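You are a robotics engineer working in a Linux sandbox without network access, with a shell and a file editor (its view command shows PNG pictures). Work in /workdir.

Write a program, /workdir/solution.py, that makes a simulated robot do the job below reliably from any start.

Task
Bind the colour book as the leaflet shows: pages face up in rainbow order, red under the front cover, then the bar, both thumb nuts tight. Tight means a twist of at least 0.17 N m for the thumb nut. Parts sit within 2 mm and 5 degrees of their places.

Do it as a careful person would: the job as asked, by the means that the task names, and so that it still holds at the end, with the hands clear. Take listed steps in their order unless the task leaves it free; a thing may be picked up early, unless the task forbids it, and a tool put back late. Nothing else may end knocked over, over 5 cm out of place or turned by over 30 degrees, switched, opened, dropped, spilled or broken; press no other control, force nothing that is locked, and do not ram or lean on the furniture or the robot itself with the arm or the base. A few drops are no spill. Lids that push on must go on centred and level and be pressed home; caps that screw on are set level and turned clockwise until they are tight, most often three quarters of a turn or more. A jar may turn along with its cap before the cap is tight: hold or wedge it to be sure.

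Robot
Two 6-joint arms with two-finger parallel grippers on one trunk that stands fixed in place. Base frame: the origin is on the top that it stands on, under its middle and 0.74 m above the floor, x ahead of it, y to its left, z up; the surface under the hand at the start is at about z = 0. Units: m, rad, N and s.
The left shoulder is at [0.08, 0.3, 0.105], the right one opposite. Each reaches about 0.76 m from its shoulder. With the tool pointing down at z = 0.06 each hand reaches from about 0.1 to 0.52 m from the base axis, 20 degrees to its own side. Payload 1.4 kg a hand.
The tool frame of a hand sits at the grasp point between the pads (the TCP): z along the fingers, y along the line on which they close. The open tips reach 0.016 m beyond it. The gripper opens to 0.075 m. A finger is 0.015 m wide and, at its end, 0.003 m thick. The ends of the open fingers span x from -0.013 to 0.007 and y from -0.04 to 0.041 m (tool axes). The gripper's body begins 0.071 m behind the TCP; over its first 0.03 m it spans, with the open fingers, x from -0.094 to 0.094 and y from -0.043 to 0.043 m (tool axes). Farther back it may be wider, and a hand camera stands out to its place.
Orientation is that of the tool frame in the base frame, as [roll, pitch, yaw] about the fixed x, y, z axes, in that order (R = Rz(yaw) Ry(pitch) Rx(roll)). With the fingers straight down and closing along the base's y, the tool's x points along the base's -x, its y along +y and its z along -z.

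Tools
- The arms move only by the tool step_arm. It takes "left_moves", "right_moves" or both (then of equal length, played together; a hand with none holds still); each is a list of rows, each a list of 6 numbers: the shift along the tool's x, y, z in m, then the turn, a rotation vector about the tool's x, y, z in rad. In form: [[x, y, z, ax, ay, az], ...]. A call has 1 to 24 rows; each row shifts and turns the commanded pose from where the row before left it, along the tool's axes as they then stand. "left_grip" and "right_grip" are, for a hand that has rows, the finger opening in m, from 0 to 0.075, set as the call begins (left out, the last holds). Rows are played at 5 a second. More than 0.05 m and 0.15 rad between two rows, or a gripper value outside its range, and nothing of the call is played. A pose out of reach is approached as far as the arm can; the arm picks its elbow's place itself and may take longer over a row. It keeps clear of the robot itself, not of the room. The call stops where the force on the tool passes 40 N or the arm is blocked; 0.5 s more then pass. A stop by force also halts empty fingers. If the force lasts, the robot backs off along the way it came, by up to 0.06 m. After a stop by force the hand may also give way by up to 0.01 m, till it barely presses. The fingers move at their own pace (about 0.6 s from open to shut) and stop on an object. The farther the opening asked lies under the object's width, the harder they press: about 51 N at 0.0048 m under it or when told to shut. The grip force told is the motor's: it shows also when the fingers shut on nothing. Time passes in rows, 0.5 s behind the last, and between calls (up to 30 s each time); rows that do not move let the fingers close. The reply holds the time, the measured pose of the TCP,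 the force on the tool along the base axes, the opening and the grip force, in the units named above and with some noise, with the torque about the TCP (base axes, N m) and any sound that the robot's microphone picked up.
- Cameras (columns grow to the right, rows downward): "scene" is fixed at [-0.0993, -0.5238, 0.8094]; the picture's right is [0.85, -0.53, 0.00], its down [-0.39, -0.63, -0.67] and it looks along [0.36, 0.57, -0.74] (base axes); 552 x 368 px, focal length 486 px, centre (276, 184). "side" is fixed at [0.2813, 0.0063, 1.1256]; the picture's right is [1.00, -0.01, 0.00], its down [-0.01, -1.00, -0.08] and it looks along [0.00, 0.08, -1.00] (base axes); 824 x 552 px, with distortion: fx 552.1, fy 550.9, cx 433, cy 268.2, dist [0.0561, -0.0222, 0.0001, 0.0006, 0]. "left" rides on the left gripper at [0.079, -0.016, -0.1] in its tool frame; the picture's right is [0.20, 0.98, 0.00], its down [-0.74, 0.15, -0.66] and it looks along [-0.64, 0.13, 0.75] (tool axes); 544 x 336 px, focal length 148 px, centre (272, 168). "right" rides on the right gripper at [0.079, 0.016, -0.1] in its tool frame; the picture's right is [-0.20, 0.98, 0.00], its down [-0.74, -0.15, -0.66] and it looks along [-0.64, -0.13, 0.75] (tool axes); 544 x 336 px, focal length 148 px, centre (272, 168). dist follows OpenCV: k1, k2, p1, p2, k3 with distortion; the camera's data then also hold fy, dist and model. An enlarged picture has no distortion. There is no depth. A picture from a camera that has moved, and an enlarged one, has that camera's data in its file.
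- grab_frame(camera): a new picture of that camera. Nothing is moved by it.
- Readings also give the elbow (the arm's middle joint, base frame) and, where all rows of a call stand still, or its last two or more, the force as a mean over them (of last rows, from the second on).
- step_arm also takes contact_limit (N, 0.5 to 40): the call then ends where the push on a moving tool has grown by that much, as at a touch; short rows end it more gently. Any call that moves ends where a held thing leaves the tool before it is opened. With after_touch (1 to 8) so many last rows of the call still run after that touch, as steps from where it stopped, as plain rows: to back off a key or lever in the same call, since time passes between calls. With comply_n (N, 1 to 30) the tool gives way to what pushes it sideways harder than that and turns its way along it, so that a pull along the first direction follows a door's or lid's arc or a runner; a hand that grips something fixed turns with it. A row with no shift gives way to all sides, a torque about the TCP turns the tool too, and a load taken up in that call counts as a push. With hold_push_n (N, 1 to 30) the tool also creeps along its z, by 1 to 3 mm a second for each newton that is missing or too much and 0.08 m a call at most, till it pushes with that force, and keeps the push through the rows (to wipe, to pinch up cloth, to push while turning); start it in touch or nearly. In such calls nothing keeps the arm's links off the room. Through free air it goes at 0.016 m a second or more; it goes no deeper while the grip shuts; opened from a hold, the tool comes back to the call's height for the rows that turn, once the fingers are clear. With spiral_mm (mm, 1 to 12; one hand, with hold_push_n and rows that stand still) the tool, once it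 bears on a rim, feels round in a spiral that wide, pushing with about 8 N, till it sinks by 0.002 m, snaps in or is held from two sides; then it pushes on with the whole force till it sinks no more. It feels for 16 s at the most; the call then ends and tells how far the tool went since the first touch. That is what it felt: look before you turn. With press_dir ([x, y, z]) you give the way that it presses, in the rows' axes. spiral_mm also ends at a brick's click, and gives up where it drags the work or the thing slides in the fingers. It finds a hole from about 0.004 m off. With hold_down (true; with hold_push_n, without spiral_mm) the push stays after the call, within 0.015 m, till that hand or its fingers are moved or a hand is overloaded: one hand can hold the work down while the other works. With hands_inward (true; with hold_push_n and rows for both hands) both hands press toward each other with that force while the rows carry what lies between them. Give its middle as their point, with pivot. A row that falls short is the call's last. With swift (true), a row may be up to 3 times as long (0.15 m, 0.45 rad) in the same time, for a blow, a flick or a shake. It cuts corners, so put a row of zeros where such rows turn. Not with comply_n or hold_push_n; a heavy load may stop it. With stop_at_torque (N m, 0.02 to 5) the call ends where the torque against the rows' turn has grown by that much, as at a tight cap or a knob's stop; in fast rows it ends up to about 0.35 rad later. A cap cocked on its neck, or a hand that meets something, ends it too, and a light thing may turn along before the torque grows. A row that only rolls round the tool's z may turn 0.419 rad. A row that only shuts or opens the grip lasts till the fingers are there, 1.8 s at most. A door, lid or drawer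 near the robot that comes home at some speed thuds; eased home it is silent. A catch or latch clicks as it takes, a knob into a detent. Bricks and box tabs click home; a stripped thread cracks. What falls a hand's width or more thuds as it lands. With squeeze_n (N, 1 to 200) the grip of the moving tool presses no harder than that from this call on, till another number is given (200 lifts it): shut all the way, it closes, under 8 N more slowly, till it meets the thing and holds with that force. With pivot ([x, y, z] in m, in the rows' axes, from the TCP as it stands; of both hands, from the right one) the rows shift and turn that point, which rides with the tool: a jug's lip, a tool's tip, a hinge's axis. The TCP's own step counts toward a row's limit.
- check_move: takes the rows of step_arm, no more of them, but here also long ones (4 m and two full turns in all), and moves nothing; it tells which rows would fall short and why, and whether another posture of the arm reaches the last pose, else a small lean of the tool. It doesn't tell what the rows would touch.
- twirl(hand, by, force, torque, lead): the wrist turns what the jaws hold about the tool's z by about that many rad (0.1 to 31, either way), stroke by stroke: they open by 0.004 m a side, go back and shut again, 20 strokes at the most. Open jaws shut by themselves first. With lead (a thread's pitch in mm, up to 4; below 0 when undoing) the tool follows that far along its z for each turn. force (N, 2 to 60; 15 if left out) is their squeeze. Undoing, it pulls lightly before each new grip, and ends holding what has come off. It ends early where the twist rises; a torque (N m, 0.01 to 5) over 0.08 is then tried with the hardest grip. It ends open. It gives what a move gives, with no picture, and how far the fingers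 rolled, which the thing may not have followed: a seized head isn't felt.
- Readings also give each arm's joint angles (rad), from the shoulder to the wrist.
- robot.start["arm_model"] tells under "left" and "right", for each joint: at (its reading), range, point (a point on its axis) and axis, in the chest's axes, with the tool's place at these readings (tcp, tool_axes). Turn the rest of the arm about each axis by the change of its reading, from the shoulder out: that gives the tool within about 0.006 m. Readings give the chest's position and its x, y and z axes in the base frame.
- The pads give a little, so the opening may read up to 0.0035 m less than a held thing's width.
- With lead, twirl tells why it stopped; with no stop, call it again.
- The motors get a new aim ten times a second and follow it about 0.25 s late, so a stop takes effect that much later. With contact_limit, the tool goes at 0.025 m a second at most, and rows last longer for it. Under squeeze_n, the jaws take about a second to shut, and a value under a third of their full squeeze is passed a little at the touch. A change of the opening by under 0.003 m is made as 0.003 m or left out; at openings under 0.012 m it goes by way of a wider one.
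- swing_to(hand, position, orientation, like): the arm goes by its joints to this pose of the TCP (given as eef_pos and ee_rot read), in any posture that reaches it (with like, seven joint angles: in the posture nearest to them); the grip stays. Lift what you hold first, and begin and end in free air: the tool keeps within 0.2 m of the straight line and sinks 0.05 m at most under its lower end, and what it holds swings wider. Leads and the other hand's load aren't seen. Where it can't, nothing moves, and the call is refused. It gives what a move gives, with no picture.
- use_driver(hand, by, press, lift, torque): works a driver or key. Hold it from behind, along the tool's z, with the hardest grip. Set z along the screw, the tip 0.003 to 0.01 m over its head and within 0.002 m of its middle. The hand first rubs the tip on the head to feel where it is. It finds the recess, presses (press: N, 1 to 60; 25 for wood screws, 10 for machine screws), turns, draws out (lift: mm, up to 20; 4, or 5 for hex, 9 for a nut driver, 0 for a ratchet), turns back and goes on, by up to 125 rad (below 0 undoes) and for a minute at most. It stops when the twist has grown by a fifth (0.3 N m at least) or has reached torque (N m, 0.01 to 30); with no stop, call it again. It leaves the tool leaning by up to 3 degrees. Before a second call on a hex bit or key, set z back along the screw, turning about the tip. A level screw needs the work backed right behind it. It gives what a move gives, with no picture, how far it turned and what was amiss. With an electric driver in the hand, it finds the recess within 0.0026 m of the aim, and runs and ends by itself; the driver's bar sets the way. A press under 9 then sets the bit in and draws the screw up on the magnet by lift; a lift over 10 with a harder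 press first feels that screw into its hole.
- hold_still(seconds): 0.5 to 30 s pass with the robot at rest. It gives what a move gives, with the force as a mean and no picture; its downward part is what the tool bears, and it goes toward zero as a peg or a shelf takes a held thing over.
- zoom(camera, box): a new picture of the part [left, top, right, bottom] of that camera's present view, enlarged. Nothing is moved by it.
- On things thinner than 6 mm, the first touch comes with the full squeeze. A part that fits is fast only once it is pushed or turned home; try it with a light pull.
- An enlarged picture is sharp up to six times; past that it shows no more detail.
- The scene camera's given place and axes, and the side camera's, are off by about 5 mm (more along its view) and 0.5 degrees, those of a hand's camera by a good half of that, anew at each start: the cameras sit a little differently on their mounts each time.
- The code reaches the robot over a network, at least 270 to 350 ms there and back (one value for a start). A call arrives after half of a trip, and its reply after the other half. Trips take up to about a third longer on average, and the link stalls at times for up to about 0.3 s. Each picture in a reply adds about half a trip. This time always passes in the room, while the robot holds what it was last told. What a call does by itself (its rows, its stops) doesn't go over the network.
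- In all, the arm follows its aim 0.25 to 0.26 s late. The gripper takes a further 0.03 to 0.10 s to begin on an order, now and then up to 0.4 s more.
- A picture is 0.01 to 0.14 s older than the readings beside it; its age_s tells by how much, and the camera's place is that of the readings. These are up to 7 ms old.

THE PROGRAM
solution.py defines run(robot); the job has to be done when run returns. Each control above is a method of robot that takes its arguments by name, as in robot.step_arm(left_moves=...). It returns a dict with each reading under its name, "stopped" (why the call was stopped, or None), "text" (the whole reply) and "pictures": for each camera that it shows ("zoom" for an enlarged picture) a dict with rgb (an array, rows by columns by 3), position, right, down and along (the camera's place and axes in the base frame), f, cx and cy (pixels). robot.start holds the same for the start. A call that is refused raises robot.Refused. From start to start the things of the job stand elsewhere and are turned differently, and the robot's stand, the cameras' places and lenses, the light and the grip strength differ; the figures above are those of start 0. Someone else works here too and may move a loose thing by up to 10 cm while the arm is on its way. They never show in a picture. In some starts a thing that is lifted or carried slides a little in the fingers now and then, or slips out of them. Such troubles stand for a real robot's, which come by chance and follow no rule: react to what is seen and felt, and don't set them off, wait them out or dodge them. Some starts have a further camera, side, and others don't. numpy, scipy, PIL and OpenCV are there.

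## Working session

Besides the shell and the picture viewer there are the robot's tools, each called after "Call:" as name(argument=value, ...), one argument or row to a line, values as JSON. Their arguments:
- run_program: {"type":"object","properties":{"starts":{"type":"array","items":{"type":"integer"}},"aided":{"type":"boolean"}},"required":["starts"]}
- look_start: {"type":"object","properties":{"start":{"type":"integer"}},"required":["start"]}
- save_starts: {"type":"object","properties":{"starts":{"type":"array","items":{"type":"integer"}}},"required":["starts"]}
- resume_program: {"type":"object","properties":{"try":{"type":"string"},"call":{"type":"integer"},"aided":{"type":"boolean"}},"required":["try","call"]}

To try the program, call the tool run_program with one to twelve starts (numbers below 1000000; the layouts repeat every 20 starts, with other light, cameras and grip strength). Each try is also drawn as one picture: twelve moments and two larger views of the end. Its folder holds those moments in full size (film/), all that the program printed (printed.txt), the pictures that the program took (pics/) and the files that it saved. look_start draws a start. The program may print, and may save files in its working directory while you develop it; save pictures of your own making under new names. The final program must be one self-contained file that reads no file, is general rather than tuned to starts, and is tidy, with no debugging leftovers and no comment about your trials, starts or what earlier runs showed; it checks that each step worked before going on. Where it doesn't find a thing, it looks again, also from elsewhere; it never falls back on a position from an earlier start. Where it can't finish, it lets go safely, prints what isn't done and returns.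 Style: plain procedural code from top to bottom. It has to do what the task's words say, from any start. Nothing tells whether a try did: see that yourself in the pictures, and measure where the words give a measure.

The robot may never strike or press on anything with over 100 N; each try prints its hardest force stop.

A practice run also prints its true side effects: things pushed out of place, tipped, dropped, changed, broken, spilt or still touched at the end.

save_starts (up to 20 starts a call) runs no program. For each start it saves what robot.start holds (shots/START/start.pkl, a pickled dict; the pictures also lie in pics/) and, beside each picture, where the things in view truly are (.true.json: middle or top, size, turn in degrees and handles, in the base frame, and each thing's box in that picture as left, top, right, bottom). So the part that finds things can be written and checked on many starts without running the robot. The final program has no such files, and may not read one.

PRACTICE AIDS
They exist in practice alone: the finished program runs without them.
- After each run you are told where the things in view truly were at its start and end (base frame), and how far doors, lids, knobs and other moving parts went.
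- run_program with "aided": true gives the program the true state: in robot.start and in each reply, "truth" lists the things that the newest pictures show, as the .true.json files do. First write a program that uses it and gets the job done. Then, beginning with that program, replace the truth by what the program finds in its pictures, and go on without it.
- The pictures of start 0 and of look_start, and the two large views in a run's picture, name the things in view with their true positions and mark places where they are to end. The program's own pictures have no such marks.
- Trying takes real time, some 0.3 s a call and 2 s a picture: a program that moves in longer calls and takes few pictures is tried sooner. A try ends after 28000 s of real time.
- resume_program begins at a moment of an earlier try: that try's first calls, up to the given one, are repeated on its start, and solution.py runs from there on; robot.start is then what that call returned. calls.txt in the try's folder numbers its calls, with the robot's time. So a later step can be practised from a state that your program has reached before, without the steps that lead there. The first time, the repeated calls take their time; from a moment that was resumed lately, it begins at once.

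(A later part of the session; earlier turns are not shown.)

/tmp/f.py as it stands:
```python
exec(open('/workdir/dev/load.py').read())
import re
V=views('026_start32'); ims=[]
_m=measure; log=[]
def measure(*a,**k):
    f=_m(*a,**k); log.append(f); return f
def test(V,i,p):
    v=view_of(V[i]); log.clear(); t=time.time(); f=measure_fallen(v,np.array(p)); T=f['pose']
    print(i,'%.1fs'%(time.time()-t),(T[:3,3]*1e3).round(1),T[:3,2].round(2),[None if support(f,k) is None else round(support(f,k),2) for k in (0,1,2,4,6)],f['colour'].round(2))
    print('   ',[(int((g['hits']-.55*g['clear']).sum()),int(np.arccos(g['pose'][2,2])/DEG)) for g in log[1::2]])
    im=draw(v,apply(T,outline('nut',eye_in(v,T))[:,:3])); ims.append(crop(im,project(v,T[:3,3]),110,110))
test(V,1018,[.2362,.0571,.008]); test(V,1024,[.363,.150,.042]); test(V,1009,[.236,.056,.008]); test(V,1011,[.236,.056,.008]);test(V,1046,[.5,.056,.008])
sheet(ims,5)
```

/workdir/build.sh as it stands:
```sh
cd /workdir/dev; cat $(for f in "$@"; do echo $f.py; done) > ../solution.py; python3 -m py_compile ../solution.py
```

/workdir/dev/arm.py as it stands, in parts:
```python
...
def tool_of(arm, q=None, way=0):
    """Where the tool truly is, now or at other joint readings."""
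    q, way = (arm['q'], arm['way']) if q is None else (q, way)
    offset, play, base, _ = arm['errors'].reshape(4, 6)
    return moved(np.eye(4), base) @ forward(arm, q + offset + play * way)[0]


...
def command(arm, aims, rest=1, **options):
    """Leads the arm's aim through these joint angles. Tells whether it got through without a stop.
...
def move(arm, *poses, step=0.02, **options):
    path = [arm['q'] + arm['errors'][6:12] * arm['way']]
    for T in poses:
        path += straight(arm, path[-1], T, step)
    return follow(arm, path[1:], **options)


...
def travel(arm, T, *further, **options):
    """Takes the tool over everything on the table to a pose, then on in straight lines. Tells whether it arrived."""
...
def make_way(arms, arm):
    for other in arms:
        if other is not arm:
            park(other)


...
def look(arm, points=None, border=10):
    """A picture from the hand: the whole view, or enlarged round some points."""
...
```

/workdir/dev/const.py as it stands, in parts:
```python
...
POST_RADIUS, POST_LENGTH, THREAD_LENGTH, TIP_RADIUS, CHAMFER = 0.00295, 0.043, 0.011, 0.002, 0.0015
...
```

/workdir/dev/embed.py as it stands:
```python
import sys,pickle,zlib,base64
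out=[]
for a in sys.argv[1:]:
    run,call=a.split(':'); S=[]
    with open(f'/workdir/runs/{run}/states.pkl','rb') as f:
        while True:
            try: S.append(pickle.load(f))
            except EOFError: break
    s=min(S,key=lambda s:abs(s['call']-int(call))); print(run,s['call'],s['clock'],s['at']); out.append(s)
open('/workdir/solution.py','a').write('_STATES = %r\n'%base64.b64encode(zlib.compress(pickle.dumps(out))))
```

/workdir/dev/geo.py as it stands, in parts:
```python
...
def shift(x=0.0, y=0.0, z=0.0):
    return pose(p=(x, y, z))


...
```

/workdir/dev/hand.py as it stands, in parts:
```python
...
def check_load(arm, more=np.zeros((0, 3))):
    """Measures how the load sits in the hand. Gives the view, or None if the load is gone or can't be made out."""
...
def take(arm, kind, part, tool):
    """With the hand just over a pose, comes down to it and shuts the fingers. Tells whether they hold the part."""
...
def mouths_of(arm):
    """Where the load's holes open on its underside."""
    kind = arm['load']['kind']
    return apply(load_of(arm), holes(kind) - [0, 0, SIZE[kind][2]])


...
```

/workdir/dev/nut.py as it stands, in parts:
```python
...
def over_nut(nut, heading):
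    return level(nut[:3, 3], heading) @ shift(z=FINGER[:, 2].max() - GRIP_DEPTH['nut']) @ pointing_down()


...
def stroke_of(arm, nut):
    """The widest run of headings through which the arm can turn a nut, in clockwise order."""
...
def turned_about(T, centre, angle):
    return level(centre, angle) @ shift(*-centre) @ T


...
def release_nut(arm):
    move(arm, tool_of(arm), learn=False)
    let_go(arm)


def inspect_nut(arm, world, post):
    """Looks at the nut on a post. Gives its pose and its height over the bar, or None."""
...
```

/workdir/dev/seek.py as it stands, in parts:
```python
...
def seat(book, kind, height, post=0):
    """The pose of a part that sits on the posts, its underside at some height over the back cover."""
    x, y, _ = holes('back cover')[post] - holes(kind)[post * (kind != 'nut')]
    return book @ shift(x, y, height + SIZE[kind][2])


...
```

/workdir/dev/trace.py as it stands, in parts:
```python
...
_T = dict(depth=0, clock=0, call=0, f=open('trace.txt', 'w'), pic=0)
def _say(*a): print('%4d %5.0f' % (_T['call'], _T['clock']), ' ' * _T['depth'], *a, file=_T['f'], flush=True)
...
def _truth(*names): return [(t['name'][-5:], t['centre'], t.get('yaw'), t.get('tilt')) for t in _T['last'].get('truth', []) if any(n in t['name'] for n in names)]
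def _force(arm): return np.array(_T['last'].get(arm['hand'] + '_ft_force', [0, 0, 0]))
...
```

```bash
cd /workdir && python3 dev/nuts.py 031 | cut -c1-700; grep -E "turn_nut|OVER" runs/031_start51/trace.txt | awk '$3=="OVER" || $5>0.04' | sed "s/array//g; s/, / /g; s/'//g; s/g bar//; s/b nut//g" | tr -s ' ' | cut -c1-190 | tail -50
```

```text
031_start51 
  nut1@744: setL 4.7/92 4.2/93 3.6/94 2.9/94 2.3/95 1.7/95 1.0/96 0.5/97 -0.0/97 -0.8/98 NOCLEAR [8 18 5 2 1 1 1 4 1 3 -2 14 34] NOSEE FIND@965 NOSEE FIND@982 -0.7/134 -0.8/134 -0.8/134 -0.7/134 -0.7/134 -0.8/134 -0.5/134 -0.5/137
 933 1742 turn_nut = 0.0833 to 0.30 press 13 raw 0.16 lag -20.3 F[-4.7 2.2 11. ] (280.7 157.9 55.1 y-119.3 t178.1) [( [0.288 0.205 0.034] 80.0 1)]
 936 1746 turn_nut = 0.1867 to 0.59 press 21 raw 0.25 lag -23.8 F[-2.6 3.3 19.2] (282.3 157.6 54.6 y-135.2 t178.4) [( [0.291 0.204 0.033] 77.0 0)]
 939 1750 turn_nut = 0.0567 to 0.72 press 31 raw 0.14 lag -8.0 F[-3.9 3.1 23.6] (282.5 157.9 48.7 y-143.7 t177.9) [( [0.292 0.204 0.033] 77.0 1)]
 953 1775 turn_nut = 0.1400 to 3.42 press 11 raw 0.20 lag -25.2 F[ 6.1 -3.6 8. ] (276.7 152.6 52.2 y62.4 t177.9) [( [0.306 0.194 0.034] 54.0 0)]
 956 1779 turn_nut = 0.3467 to 3.62 press 28 raw 0.41 lag -42.5 F[ 3.2 -2.4 19.2] (273.0 154.3 48.6 y52.0 t177.6) [( [0.311 0.19 0.033] 46.0 0)]
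1046 1890 OVER 0 1 0.052 [0 0 0] [( 46.0) ( 116.0) ( -147.0)] []
1051 1896 OVER 0 2 0.043 [0 0 0] [( 45.0) ( 114.0) ( -148.0)] []
1056 1902 OVER 0 3 0.048 [0 0 0] [( 45.0) ( 110.0) ( -148.0)] []
1061 1908 OVER 0 4 0.025 [0 0 0] [( 45.0) ( 108.0) ( -148.0)] []
1066 1913 OVER 0 5 0.065 [0 0 0] [( 45.0) ( 105.0) ( -148.0)] []
1071 1919 OVER 0 6 0.050 [0 0 0] [( 45.0) ( 102.0) ( -148.0)] []
1076 1925 OVER 0 7 0.040 [0 0 0] [( 45.0) ( 99.0) ( -148.0)] []
1081 1931 OVER 0 8 0.040 [0 0 0] [( 44.0) ( 96.0) ( -148.0)] []
1086 1936 OVER 0 9 0.040 [0 0 0] [( 44.0) ( 93.0) ( -149.0)] []
1091 1942 OVER 0 10 0.060 [0 0 0] [( 44.0) ( 91.0) ( -149.0)] []
1096 1948 OVER 0 11 0.040 [0 0 0] [( 44.0) ( 87.0) ( -149.0)] []
1101 1954 OVER 0 12 0.015 [0 0 0] [( 44.0) ( 85.0) ( -149.0)] []
1106 1960 OVER 0 13 0.047 [0 0 0] [( 43.0) ( 82.0) ( -149.0)] []
1111 1965 OVER 0 14 -0.027 [0 0 0] [( 43.0) ( 79.0) ( -149.0)] []
1116 1971 OVER 0 15 0.030 [0 0 0] [( 43.0) ( 76.0) ( -150.0)] []
1134 2006 OVER 1 1 0.045 [0 0 0] [( 43.0) ( 76.0) ( -150.0)] []
1139 2012 OVER 1 2 0.038 [0 0 0] [( 43.0) ( 76.0) ( -152.0)] []
1144 2018 OVER 1 3 0.040 [0 0 0] [( 42.0) ( 76.0) ( -155.0)] []
1149 2023 OVER 1 4 0.038 [0 0 0] [( 42.0) ( 76.0) ( -158.0)] []
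1154 2029 OVER 1 5 0.038 [0 0 0] [( 42.0) ( 75.0) ( -161.0)] []
1159 2035 OVER 1 6 0.030 [0 0 0] [( 42.0) ( 75.0) ( -162.0)] []
1164 2040 OVER 1 7 0.110 [0 0 0] [( 41.0) ( 74.0) ( -163.0)] []
1169 2046 OVER 1 8 0.103 [0 0 0] [( 41.0) ( 74.0) ( -164.0)] []
1174 2052 OVER 1 9 0.078 [0 0 0] [( 40.0) ( 74.0) ( -164.0)] []
1179 2057 OVER 1 10 0.055 [0 0 0] [( 40.0) ( 73.0) ( -164.0)] []
1184 2063 OVER 1 11 -0.010 [0 0 0] [( 40.0) ( 73.0) ( -164.0)] []
1189 2069 OVER 1 12 -0.062 [0 0 0] [( 40.0) ( 74.0) ( -164.0)] []
1194 2074 OVER 1 13 0.000 [0 0 0] [( 40.0) ( 73.0) ( -164.0)] []
1199 2080 OVER 1 14 0.147 [0 0 0] [( 40.0) ( 73.0) ( -165.0)] []
1204 2086 OVER 1 15 0.270 [0 0 0] [( 38.0) ( 72.0) ( -166.0)] []
```

```bash
cd /workdir && python3 dev/nuts.py 026 025 | grep -o -E "^0[0-9_a-z]*|\[[^]]*\]|nut[01]" | tr '\n' ' ' | sed 's/ 02/\n02/g'; echo; cat > dev/e11.py <<'E'


def probe(arms, world, post, step, n, press):
    goal = seat(world['book'], 'nut', POST_LENGTH, post)
    arm = max(arms, key=lambda arm: len(stroke_of(arm, goal)))
    make_way(arms, arm)
    nut, height = inspect_nut(arm, world, post)
    tool = over_nut(nut, stroke_of(arm, nut)[0])
    travel(arm, shift(z=0.004) @ tool, learn=False)
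    take(arm, 'nut', nut, tool); check_load(arm)
    tool, centre = tool_of(arm), mouths_of(arm)[0]
    for k in range(0, n):
        move(arm, turned_about(tool, centre, -step * k), learn=False, push=press)
        r = [arm['twist']]
        for _ in range(3): command(arm, []); r.append(arm['twist'])
        F = _force(arm)
        look(arm)
        _say('OVER', post, k, '%.3f' % (np.mean(r) - np.median(arm['twists'])), F, 'z%.1f' % (tool_of(arm)[2, 3] * 1e3), [(t[1][2], t[2]) for t in _truth('bar', 'nut')])
    print(_T['last']['truth'])
    release_nut(arm)


def experiment(arms, world):
    probe(arms, world, 0, 0.05, 14, 15)
E
sh build.sh const geo vis det arm seek hand nut trace e11 && python3 dev/embed.py 029_start51:744
```

```text
026_start20 nut0 [8 12 20 20] [24] nut1 [7] [14 23]
026_start21 nut0 [8] [10] [11 20 28] nut1 [6 8 22 17 27]
026_start22 nut0 [7 6 6 5 4 1 1 0 0 -4 -2 -4] [7 17 17 19 21 24] nut1 [6 3 2 2 -2 -3 -1] [6 -2 -1 -2 1 1 1 3 -1] [17 22 25]
026_start24 nut0
026_start25 nut0
026_start26 nut0 [11 11] [26] nut1 [9 20 21 25]
026_start27 nut0 [7 9 17 20 20 27] nut1 [17 23] [34] [26] [18 28] [24] [22 28] [10 26]
026_start28 nut0 [11 12] [25] nut1 [12 20 27]
026_start29 nut0 [7 11 18 22] [21 18 22] nut1 [23]
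026_start30
026_start32 nut0 [6 4 1 1 2 3 -3 -3 3 0 -3] [6 17 19 13] [28] nut1
026_start33 nut0 [16 20 17 19 26] nut1 [8] [18 26]
025_start3 nut0 [12 16 18 24] nut1 [10 33] 
029_start51 744 1325.0 ('add_nut', 1)
```

Call:
resume_program(
  try="029_start51",
  call=744,
  aided=true,
)

```text
start 51: the program ran to its end; ended at 1428 s after 81 calls; force stops 0; side effects: none; picture: runs/032_start51/film.png
truly, at the start (base frame, m): back cover middle [0.294, 0.207, 0.024], turned -91.0 degrees; pink page middle [0.339, 0.426, 0.016], turned 1.0 degrees; purple page middle [0.34, -0.211, 0.016], turned 0.0 degrees; blue page middle [0.34, 0.041, 0.016], turned 0.0 degrees; green page middle [0.336, 0.594, 0.016], turned 1.0 degrees; yellow page middle [0.34, 0.342, 0.016], turned 1.0 degrees; orange page middle [0.34, -0.127, 0.016], turned 0.0 degrees; red page middle [0.338, 0.51, 0.016], turned 1.0 degrees; front cover middle [0.34, -0.043, 0.016], turned 0.0 degrees; binding bar middle [0.214, 0.416, 0.01], turned -89.0 degrees; thumb nut middle [0.215, 0.025, 0.012], turned 180.0 degrees; thumb nut middle [0.232, -0.055, 0.012], turned 94.0 degrees; colour book leaflet middle [0.57, 0.199, 0.133], turned -91.0 degrees; left page board middle [0.298, 0.467, 0.007], turned -89.0 degrees; right page board middle [0.3, -0.085, 0.007], turned -90.0 degrees; washing basket middle [0.558, 0.58, 0.03], turned -90.0 degrees
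truly, at the end (base frame, m): back cover middle [0.263, 0.213, 0.024], turned -104.0 degrees; pink page middle [0.263, 0.213, 0.006], turned -104.0 degrees; purple page middle [0.263, 0.213, 0.009], turned -104.0 degrees; blue page middle [0.263, 0.213, 0.012], turned -104.0 degrees; green page middle [0.263, 0.213, 0.015], turned -104.0 degrees; yellow page middle [0.263, 0.213, 0.018], turned -103.0 degrees; orange page middle [0.263, 0.213, 0.021], turned -104.0 degrees; red page middle [0.263, 0.213, 0.024], turned -103.0 degrees; front cover middle [0.263, 0.213, 0.028], turned -104.0 degrees; binding bar middle [0.28, 0.209, 0.034], turned 76.0 degrees; thumb nut middle [0.292, 0.255, 0.044], turned 131.0 degrees; thumb nut middle [0.232, -0.055, 0.012], turned 94.0 degrees; left page board middle [0.298, 0.467, 0.007], turned -89.0 degrees; colour book leaflet middle [0.57, 0.199, 0.133], turned -91.0 degrees; right page board middle [0.3, -0.085, 0.007], turned -90.0 degrees; washing basket middle [0.56, 0.579, 0.03], turned -89.0 degrees
[{'name': 'back cover', 'centre': [0.263, 0.213, 0.024], 'size': [0.15, 0.054, 0.048], 'yaw': -104.0, 'tilt': 1, 'foot_top_z': [0.0, 0.049]}, {'name': 'pink page', 'centre': [0.263, 0.213, 0.007], 'size': [0.15, 0.054, 0.003], 'yaw': -103.0, 'tilt': 1, 'foot_top_z': [0.005, 0.009]}, {'name': 'purple page', 'centre': [0.263, 0.213, 0.01], 'size': [0.15, 0.054, 0.003], 'yaw': -104.0, 'tilt': 1, 'foot_top_z': [0.008, 0.012]}, {'name': 'blue page', 'centre': [0.263, 0.213, 0.013], 'size': [0.15, 0.054, 0.003], 'yaw': -103.0, 'tilt': 1, 'foot_top_z': [0.011, 0.015]}, {'name': 'green page', 'centre': [0.263, 0.213, 0.016], 'size': [0.15, 0.054, 0.003], 'yaw': -103.0, 'tilt': 1, 'foot_top_z': [0.014, 0.018]}, {'name': 'yellow page',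 'centre': [0.263, 0.213, 0.019], 'size': [0.15, 0.054, 0.003], 'yaw': -103.0, 'tilt': 1, 'foot_top_z': [0.017, 0.021]}, {'name': 'orange page', 'centre': [0.263, 0.213, 0.022], 'size': [0.15, 0.054, 0.003], 'yaw': -103.0, 'tilt': 1, 'foot_top_z': [0.02, 0.024]}, {'name': 'red page', 'centre': [0.263, 0.213, 0.025], 'size': [0.15, 0.054, 0.003], 'yaw': -103.0, 'tilt': 1, 'foot_top_z': [0.023, 0.027]}, {'name': 'front cover', 'centre': [0.263, 0.213, 0.028], 'size': [0.15, 0.054, 0.004], 'yaw': -104.0, 'tilt': 1, 'foot_top_z': [0.025, 0.031]}, {'name': 'binding bar', 'centre': [0.28, 0.209, 0.034], 'size': [0.15, 0.018, 0.008], 'yaw': 77.0, 'tilt': 1, 'foot_top_z': [0.029, 0.038]}, {'name': 'thumb nut', 'centre': [0.292, 0.255, 0.044], 'size': [0.025, 0.025, 0.012], 'yaw': 131.0, 'tilt': 1, 'foot_top_z': [0.037, 0.05]}, {'name': 'thumb nut', 'centre': [0.232, -0.055, 0.012], 'size': [0.025, 0.025, 0.012], 'yaw': 94.0, 'tilt': 0, 'foot_top_z': [0.006, 0.018]}, {'name': 'left page board', 'centre': [0.298, 0.467, 0.007], 'size': [0.33, 0.25, 0.014], 'yaw': -89.0, 'tilt': 0, 'foot_top_z': [0.0, 0.014]}, {'name': 'colour book leaflet', 'centre': [0.57, 0.199, 0.133], 'size': [0.42, 0.193, 0.265], 'yaw': -91.0, 'tilt': 0, 'foot_top_z': [0.0, 0.265]}, {'name': 'right page board', 'centre': [0.3, -0.085, 0.007], 'size': [0.33, 0.25, 0.014], 'yaw': -90.0, 'tilt': 0, 'foot_top_z': [0.0, 0.014]}, {'name': 'washing basket', 'centre': [0.56, 0.579, 0.03], 'size': [0.3, 0.216, 0.06], 'yaw': -89.0, 'tilt': 0, 'foot_top_z': [0.0, 0.06]}]
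```

```bash
cd /workdir && grep OVER runs/032_start51/trace.txt | head -60; ls dev; wc -l dev/{const,geo,vis,det,arm,seek,hand,nut,trace}.py; cat dev/e11.py
```

```text
 756  1345  OVER 0 0 -0.105 [ 2.  -0.3 12.1] z55.3 [(0.034, 88.0), (0.043, 149.0), (0.012, 94.0)]
 761  1351  OVER 0 1 0.045 [-3.8  0.4 10.4] z54.8 [(0.034, 88.0), (0.043, 149.0), (0.012, 94.0)]
 766  1357  OVER 0 2 0.030 [-4.6  0.4  7. ] z54.7 [(0.034, 87.0), (0.044, 148.0), (0.012, 94.0)]
 771  1362  OVER 0 3 -0.033 [-1.2 -0.5 10.5] z53.9 [(0.034, 87.0), (0.044, 149.0), (0.012, 94.0)]
 776  1368  OVER 0 4 -0.048 [1.8 0.3 5.1] z53.9 [(0.034, 88.0), (0.044, 149.0), (0.012, 94.0)]
 781  1374  OVER 0 5 -0.115 [-4.8  1.9  9. ] z53.2 [(0.034, 88.0), (0.043, 150.0), (0.012, 94.0)]
 786  1380  OVER 0 6 0.012 [-3.7  1.2  6. ] z53.3 [(0.034, 88.0), (0.044, 150.0), (0.012, 94.0)]
 791  1386  OVER 0 7 0.075 [-4.8  2.4  8.9] z53.0 [(0.034, 87.0), (0.044, 148.0), (0.012, 94.0)]
 796  1391  OVER 0 8 0.075 [0.4 1.4 5.2] z53.3 [(0.034, 85.0), (0.044, 145.0), (0.012, 94.0)]
 801  1397  OVER 0 9 0.090 [-4.   1.6  9.4] z53.1 [(0.034, 84.0), (0.044, 142.0), (0.012, 94.0)]
 806  1403  OVER 0 10 0.077 [-3.3  1.6  6.6] z53.3 [(0.034, 82.0), (0.044, 140.0), (0.012, 94.0)]
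 811  1409  OVER 0 11 0.087 [-4.4  2.4  8.9] z52.9 [(0.034, 80.0), (0.044, 137.0), (0.012, 94.0)]
 816  1414  OVER 0 12 0.065 [-4.7  1.2  7.2] z53.1 [(0.034, 78.0), (0.044, 134.0), (0.012, 94.0)]
 821  1420  OVER 0 13 0.085 [-3.7  2.1 10.1] z52.8 [(0.034, 77.0), (0.044, 131.0), (0.012, 94.0)]
arm.py
cal1.py
cal2.py
col.pkl
const.py
det.py
e1.py
e10.py
e11.py
e2.py
e3.py
e4.py
e5.py
e6.py
e7.py
e8.py
e9.py
ed.py
embed.py
err.py
geo.py
hand.py
kin.py
l1.py
l2.py
l3.py
l4.py
load.py
lows.py
lows2.py
mkstate.py
n1.py
nut.py
nuts.py
old026
old029
seek.py
show.sh
sol_026.txt
sol_029.txt
stat.py
t.sh
trace.py
vis.py
vis0.py
   71 dev/const.py
   61 dev/geo.py
  251 dev/vis.py
  117 dev/det.py
  366 dev/arm.py
  205 dev/seek.py
  435 dev/hand.py
  263 dev/nut.py
  104 dev/trace.py
 1873 total


def probe(arms, world, post, step, n, press):
    goal = seat(world['book'], 'nut', POST_LENGTH, post)
    arm = max(arms, key=lambda arm: len(stroke_of(arm, goal)))
    make_way(arms, arm)
    nut, height = inspect_nut(arm, world, post)
    tool = over_nut(nut, stroke_of(arm, nut)[0])
    travel(arm, shift(z=0.004) @ tool, learn=False)
    take(arm, 'nut', nut, tool); check_load(arm)
    tool, centre = tool_of(arm), mouths_of(arm)[0]
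    for k in range(0, n):
        move(arm, turned_about(tool, centre, -step * k), learn=False, push=press)
        r = [arm['twist']]
        for _ in range(3): command(arm, []); r.append(arm['twist'])
        F = _force(arm)
        look(arm)
        _say('OVER', post, k, '%.3f' % (np.mean(r) - np.median(arm['twists'])), F, 'z%.1f' % (tool_of(arm)[2, 3] * 1e3), [(t[1][2], t[2]) for t in _truth('bar', 'nut')])
    print(_T['last']['truth'])
    release_nut(arm)


def experiment(arms, world):
    probe(arms, world, 0, 0.05, 14, 15)
```

```bash
cd /workdir && cat dev/const.py dev/nut.py
```

```text
"""Binds the colour book: threads the pages, the front cover and the bar on the posts, and tightens both nuts.

Each hand's camera finds the parts by their outlines, and the same sightings calibrate the arms.
Units are m, rad, N and s. Poses are 4 x 4 matrices in the base frame.
"""
import cv2
import numpy as np
from scipy.optimize import linear_sum_assignment
from scipy.spatial.transform import Rotation

inv = np.linalg.inv
norm = np.linalg.norm
MM = 0.001
DEG = np.pi / 180

# The kit. The layers are listed from the back cover up, as the leaflet shows them.
LAYERS = ['pink page', 'purple page', 'blue page', 'green page', 'yellow page', 'orange page', 'red page',
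          'front cover', 'bar']
NUTS = ['first nut', 'second nut']
HUE_AND_SATURATION = {'pink page': (-14, 0.44), 'purple page': (-79, 0.58), 'blue page': (-143, 0.65),
                      'green page': (104, 0.7), 'yellow page': (44, 0.75), 'orange page': (26, 0.8),
                      'red page': (7, 0.85), 'front cover': (40, 0.2)}
SIZE = {'page': (0.150, 0.054, 0.003), 'front cover': (0.150, 0.054, 0.004), 'back cover': (0.150, 0.054, 0.005),
        'bar': (0.150, 0.018, 0.008), 'nut': (0.0253, 0.0253, 0.012)}
LAID_OUT_ON = {'page': 0.014, 'front cover': 0.014, 'back cover': 0.0, 'bar': 0.006, 'nut': 0.006}
HOLE_X, HOLE_Y, HOLE_RADIUS, BORE_RADIUS = 0.048, 0.018, 0.0035, 0.0033
NUT_FLATS, NUT_WHEEL, BOSS_RADIUS, LEAD_IN, PITCH = 14, 0.0091, 0.007, 0.0043, 0.001
POST_RADIUS, POST_LENGTH, THREAD_LENGTH, TIP_RADIUS, CHAMFER = 0.00295, 0.043, 0.011, 0.002, 0.0015

# The robot. A finger's outline is given from its inner face, in tool axes.
JOINTS = [0, 1, 3, 4, 5, 6]
FRICTION = np.array([[-5, -21, -19, -18, -16, -16], [5, 17, 14, 16, 16, 15]]) / 1000
STIFFNESS = np.array([80, 80, 80, 10, 10, 10])
FRICTION_MARGIN, LEAST_CREEP = np.array([2, 2, 2, 4, 4, 4]) / 1000, 0.0018
ERROR_MEAN = np.r_[np.zeros(6), -0.003, -0.001, 0, -0.001, -0.002, -0.0015, np.zeros(12)]
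ERROR_SPREAD = np.r_[[0.025] * 5, 0.05, 0.002, 0.001, 0.0005, 0.001, 0.002, 0.001, [6 * MM] * 3, 0.01, 0.025, 0.025,
                     [0.5 * MM] * 3, [0.006] * 3]
FINGER = MM * np.array([[6.1, 25.1, -55.3], [5.8, 7.7, -13.3], [5.7, 2.9, 13.6], [6.0, 0.5, 15.7],
                        [-6.4, 0.0, 13.4], [-60.6, 2.4, -48.0], [-60.6, 2.4, -66.0], [12.0, 27.0, -68.0]])
FINGER_EDGES = [(12, 0.3, 0.95), (14, 0.0, 1.0), (1, 0.5, 0.5), (3, 0.2, 0.8), (14, 0.02, 0.6)]
PALM = np.array([[x, y, z] for x, z in ((-0.08, -0.06), (0.02, -0.073), (0.02, -0.12), (-0.08, -0.12))
                 for y in (-0.06, 0.06)])
BODY = np.array([[x, y, z] for x in np.linspace(-0.094, 0.094, 7) for y in (-0.043, 0, 0.043) for z in (-0.071, -0.13)])
OPEN, TRAVEL_HEIGHT, EASY_REACH, FULL_REACH, MOST_LEAN = 0.075, 0.08, 0.378, 0.5, 40 * DEG

# How each kind is handled: how far below its top the fingertips go, the squeeze, and where it waits beside the posts.
GRIP_DEPTH = {'page': 0.0055, 'front cover': 0.0065, 'bar': 0.0062, 'nut': 0.008}
SQUEEZE = {'page': 35, 'front cover': 35, 'bar': 35, 'nut': 50}
ASIDE = {'page': 0.0155, 'front cover': 0.0155, 'bar': 0.045}
HOVER = 0.035

# How far over the posts' tips, and over the steps under their threads, a part is lined up before it is lowered.
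OVER_TIPS, OVER_STEPS = 0.0022, {'page': 0.0037, 'front cover': 0.0037, 'bar': 0.0022}

# Tightening: the twist to reach, the most to risk, the most it may grow with each rad, and the least that is felt.
# The hand presses down on the nut so that the book doesn't turn along, the harder the greater the twist.
TIGHT, TOO_TIGHT, TWIST_PER_RAD, FELT_TWIST = 0.22, 0.27, 0.65, 0.06
PRESS, PRESS_PER_TWIST, MOST_PRESS = 11, 120, 31

# Places to look from, for the left arm: distance from its shoulder, bearing and the tool's heading in degrees.
VIEWPOINTS = [(0.27, 0, 0), (0.30, 35, 10), (0.18, 5, 35), (0.21, -35, -50), (0.32, -35, 0), (0.33, -42, -85),
              (0.30, -62, -55), (0.17, -45, -30), (0.34, -10, 40), (0.34, 15, -40), (0.21, 55, 55), (0.35, 45, 90)]
SURVEYED = 6

# Pictures. Spreads tell how far a guessed pose may be off, as shifts and turns.
OPPONENT = np.array([[0.2, 0.7, 0.4], [0.2, -0.7, 0.4], [0.2, 0, -0.8]], np.float32)
FAINT_EDGE, EDGE_NOISE = 2.5, 0.8
ROUGH = np.array([6 * MM, 6 * MM, 7 * MM, 0.05, 0.05, 0.06])
NEAR = np.array([3 * MM, 3 * MM, 2 * MM, 0.03, 0.03, 0.03])
LEVEL = np.array([1, 1, 0.4, 0.15, 0.15, 1])
HALF_TURN = np.diag([-1.0, -1.0, 1.0, 1.0])


# ---------------------------------------------------------------- the nuts
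# A heading is the way that the hand faces while it points straight down.

def over_nut(nut, heading):
    return level(nut[:3, 3], heading) @ shift(z=FINGER[:, 2].max() - GRIP_DEPTH['nut']) @ pointing_down()


def heading_of(tool):
    return yaw_of(tool @ HALF_TURN)


def stroke_of(arm, nut):
    """The widest run of headings through which the arm can turn a nut, in clockwise order."""
    best, headings = [], []
    for heading in bearing_of(arm, nut) + np.arange(110, -111, -5) * DEG:
        tool = over_nut(nut, heading)
        if slack(arm, joints_for(arm, tool)) < 0.07:
            headings = []
        elif room_at(arm, tool) > 0.09:
            headings = headings + [heading]
        best = max(best, headings, key=len)
    return best


def clear_heading(arm, book, post):
    """The heading at which the hand's camera best sees the bar past the fingers."""
    nut, to_other = seat(book, 'nut', POST_LENGTH, post), yaw_of(book) + np.pi * post
    headings = bearing_of(arm, nut) + np.arange(110, -111, -5) * DEG
    return min(headings, key=lambda heading: abs(np.cos(heading - to_other) + 0.3)
               - 0.1 * np.sin(heading - yaw_of(book)) + 9 * (room_at(arm, over_nut(nut, heading)) < 0.09))


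def book_by_bar(arm, world, book, spread):
    """The book's pose as a close look at the bar tells it, or None."""
    fit = measure_top(arm, world, book, spread * LEVEL)
    return levelled(fit['pose']) @ inv(top_of(world)[1]) if sound(fit, 0.3, 0.7, count=2) else None


def sight_tip(arm, world, post):
    """Holds a nut over a post. Gives how far the tip stands from the middle of the bar's hole, or None."""
    heading = clear_heading(arm, world['book'], post)
    for _ in range(4):
        before = world['book']
        travel(arm, nut_over(arm, before, POST_LENGTH + 0.022, post, heading) @ shift(-0.006))
        if check_load(arm) is None:
            return None
        book = book_by_bar(arm, world, before, ROUGH)
        if book is None:
            strike(world, 'book', before)
            return None
        note_book(world, book)
        if distance(book, before) < 0.003:
            view = past_load(arm, look(arm, tips_of(book)[[post]]))
            fit = measure_posts(view, book, np.array([MM, MM, 0, 0, 0, 0]), [post])
            return (fit['pose'] - book)[:3, 3].clip(-0.7 * MM, 0.7 * MM) * (fit['found'][post] > 0.6)
    return None


def nut_over(arm, book, height, post, heading):
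    """The tool's pose at a heading that holds the nut level on a post's axis, at some height over the back cover."""
    nut = seat(book, 'nut', height, post)
    tool = nut @ inv(arm['load']['pose'])
    return turned_about(tool, nut[:3, 3], heading - heading_of(tool))


def turned_about(T, centre, angle):
    return level(centre, angle) @ shift(*-centre) @ T


def comes_along(arm, world, book, post):
    """Tries the nut in the hand with a short pull. If its thread has caught, the book comes along and is set down."""
    def line_of_sight(seen):
        ray = tips_of(seen)[post] - camera_at(arm)
        return ray / norm(ray)

    before, low = line_of_sight(book), tool_of(arm)
    move(arm, shift(z=0.009) @ low, step=0.004, learn=False)
    seen = book_by_bar(arm, world, shift(z=0.004) @ book, ROUGH)
    if seen is None or norm(line_of_sight(seen) - before) > norm(line_of_sight(seen) - line_of_sight(book)):
        return False
    return move(arm, low, step=0.003, learn=False)


def set_on(arm, world, post):
    """Lowers the nut in the hand till the post's tip is inside it."""
    offset = sight_tip(arm, world, post)
    if offset is None:
        return False
    book, depth_error = world['book'], np.zeros(3)
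    move(arm, nut_over(arm, book, POST_LENGTH + OVER_TIPS + 3 * MM, post, heading_of(tool_of(arm))), step=0.006)

    def sight(arm, book):
        return book_by_bar(arm, world, shift(z=world['book height'] - book[2, 3]) @ book, NEAR * 0.6)

    for attempt in range(6):
        aim = offset + depth_error + dither(2 * attempt)
        book = check_load(arm) and align(arm, book, sight, aim, OVER_TIPS, [post])
        if book is None or not lower_shoulder(arm, (mouths_of(arm) - tips_of(book))[post, 2] + LEAD_IN + 0.002):
            return False
        book = check_load(arm) and sight(arm, book)
        if book is None:
            return False
        note_book(world, book)
        tip = tips_of(book)[post]
        miss, ray = mouths_of(arm)[0] - tip, tip - camera_at(arm)
        sunk = (tip[2] + tips_of(world['book'])[post, 2]) / 2 - mouths_of(arm)[0, 2]
        if (sunk > 0.65 * LEAD_IN and norm(miss[:2]) < 0.003) or comes_along(arm, world, book, post):
            return True
        depth_error = ray * np.clip(miss[2], -1.5 * MM, 1.5 * MM) / ray[2]
    return False


def turn_nut(arm, tool, centre, start, end, press):
    """Turns the nut clockwise from one angle to another, pressing it down.

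    Gives the twist felt beyond that of a nut that runs freely, as the mean of some readings; or None after a stop.
    """
    angles = np.linspace(start, end, int(end - start) + 2)[1:]
    if not move(arm, *(turned_about(tool, centre, -angle) for angle in angles), learn=False, push=press):
        return None
    arm['twists'].append(arm['twist'])
    readings, free = [arm['twist']], np.median(arm['twists'])
    while len(readings) < 3 and np.mean(readings) - free > FELT_TWIST / 2 and command(arm, []):
        readings.append(arm['twist'])
    return np.mean(readings) - free


def release_nut(arm):
    move(arm, tool_of(arm), learn=False)
    let_go(arm)


def inspect_nut(arm, world, post):
    """Looks at the nut on a post. Gives its pose and its height over the bar, or None."""
    height = stack_height(world) + 0.003
    for spread in (NEAR * [1.5, 1.5, 2, 1, 1, 2], ROUGH * [2, 2, 1, 1, 1, 3]):
        before = world['book']
        travel(arm, raised(over_nut(seat(before, 'nut', height, post), clear_heading(arm, before, post))),
               **opening_for(arm, 'nut'))
        book = book_by_bar(arm, world, before, spread)
        if book is not None:
            note_book(world, book)
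            fit = inspect(arm, 'nut', seat(book, 'nut', height, post), np.array([MM, MM, 2 * MM, 0.01, 0.01, 0]))
            if sound(fit):
                return levelled(fit['pose']), (fit['pose'] - seat(book, 'nut', stack_height(world), post))[2, 3]
    if book is None:
        strike(world, 'book', before)
    elif (support(measure_posts(fit['view'], book, np.array([MM, MM, 0, 0, 0, 0]), [post]), 14 + post) or 0) > 0.7:
        world['nuts on'].remove(post)
    return None


def clear_of_bar(arm, height):
    """Whether the fingers hold the nut well, and stay clear of the bar when the nut is some height over it."""
    if check_load(arm) is None:
        return False
    depth = load_of(arm)[2, 3] - lowest_finger(tool_of(arm), arm['width'])
    return 0.004 < depth < SIZE['nut'][2] + max(height, 0) - 0.3 * MM


def give_stroke(arm, thread, span):
    """Turns the nut in the hand by up to some angle, in ever shorter steps as it seats and the twist grows."""
    tool, centre, turned, hard_steps = tool_of(arm), mouths_of(arm)[0], 0.0, 0
    while turned < span - 0.05 and hard_steps < 14:
        free = (thread['height'] - MM) / PITCH * 2 * np.pi
        step = np.clip((TOO_TIGHT - thread['twist']) / TWIST_PER_RAD, 0.05, 0.3)
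        step = min(max(step, free), span - turned)
        press = PRESS + PRESS_PER_TWIST * max(thread['twist'], 0) + 2 * max(hard_steps - 6, 0)
        twist = turn_nut(arm, tool, centre, turned, turned + step, min(press, MOST_PRESS))
        if twist is None:
            return
        turned += step
        hard_steps += twist > FELT_TWIST
        thread.update(twist=twist, height=thread['height'] - step / (2 * np.pi) * PITCH)
        if twist >= TIGHT:
            thread['tight'] = clear_of_bar(arm, 0)
            return


def screw_down(arm, world, post):
    """Runs the nut on a post down stroke by stroke, till it is tight. Tells whether it is seen seated then."""
    thread = world['threads'][post]
    for _ in range(60):
        seen = inspect_nut(arm, world, post)
        if seen is None:
            return False
        nut, height = seen
        if thread['tight'] and height < 1.5 * MM:
            return True
        thread.update(tight=False, height=np.clip(thread['height'], height - 1.5 * MM, height + 0.5 * MM))
        headings = stroke_of(arm, nut)
        if len(headings) < 4 or abs(wrap(yaw_of(world['book']) - thread['book yaw'])) > 40 * DEG:
            return False
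        tool = over_nut(nut, headings[0])
        travel(arm, shift(z=0.004) @ tool, learn=False)
        if take(arm, 'nut', nut, tool) and clear_of_bar(arm, thread['height'] - 1.5 * MM):
            give_stroke(arm, thread, headings[0] - headings[-1])
        release_nut(arm)
    return False


def add_nut(arms, world, post):
    """Sets a nut on a post, with the arm that can turn it farthest there, and tightens it."""
    name = NUTS[len(world['nuts on']) - (post in world['nuts on'])]
    for attempt in range(8):
        busy = [arm for arm in arms if holding(arm)]
        if 'book' not in world and not find(busy or arms, world, 'book'):
            return False
        goal = seat(world['book'], 'nut', POST_LENGTH, post)
        arm = max(busy or arms, key=lambda arm: len(stroke_of(arm, goal)))
        if post not in world['nuts on']:
            if not busy and not fetch(arms, world, name, arm, goal):
                return False
            if not set_on(arm, world, post):
                back_off(arm, world, name, afresh=attempt % 3 == 2)
                continue
            strike(world, name, goal)
            world['nuts on'].append(post)
            world['threads'][post] = {'height': POST_LENGTH - LEAD_IN - stack_height(world), 'twist': 0.0,
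                                      'tight': False, 'book yaw': yaw_of(world['book'])}
            for end in stroke_of(arm, goal)[-1:]:
                bearing = bearing_of(arm, goal)
                give_stroke(arm, world['threads'][post], wrap(heading_of(tool_of(arm)) - bearing) + bearing - end)
            release_nut(arm)
        make_way(arms, arm)
        if screw_down(arm, world, post):
            return True
    return False


# ---------------------------------------------------------------- the job

def clear_hands(arms, world):
    """Puts down whatever is still held, and takes both hands away."""
    for arm in arms:
        if holding(arm):
            put_aside(arm, world)
        park(arm)


def bind(arms, world):
    steps = [(add_layer, name, name + ' on the posts') for name in LAYERS if name not in world['stack']]
    steps += [(add_nut, post, side + ' nut tight') for post, side in enumerate(('left', 'right'))
              if not world['threads'].get(post, {}).get('tight')]
    try:
        while steps and steps[0][0](arms, world, steps[0][1]):
            steps.pop(0)
    except arms[0]['robot'].Refused as refusal:
        print('The robot refused a call:', refusal)
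    clear_hands(arms, world)
    print('Not done: ' + ', '.join(step[2] for step in steps) if steps else 'The book is bound.')


def run(robot):
    arms = [make_arm(robot, 'left'), make_arm(robot, 'right')]
    world = {'stack': [], 'nuts on': [], 'threads': {}, 'last seen': {}, 'colours': dict(HUE_AND_SATURATION),
             'book height': SIZE['back cover'][2]}
    for arm in arms[::-1]:
        survey(arm, world)
    name_marks(arms, world)
    bind(arms, world)
```

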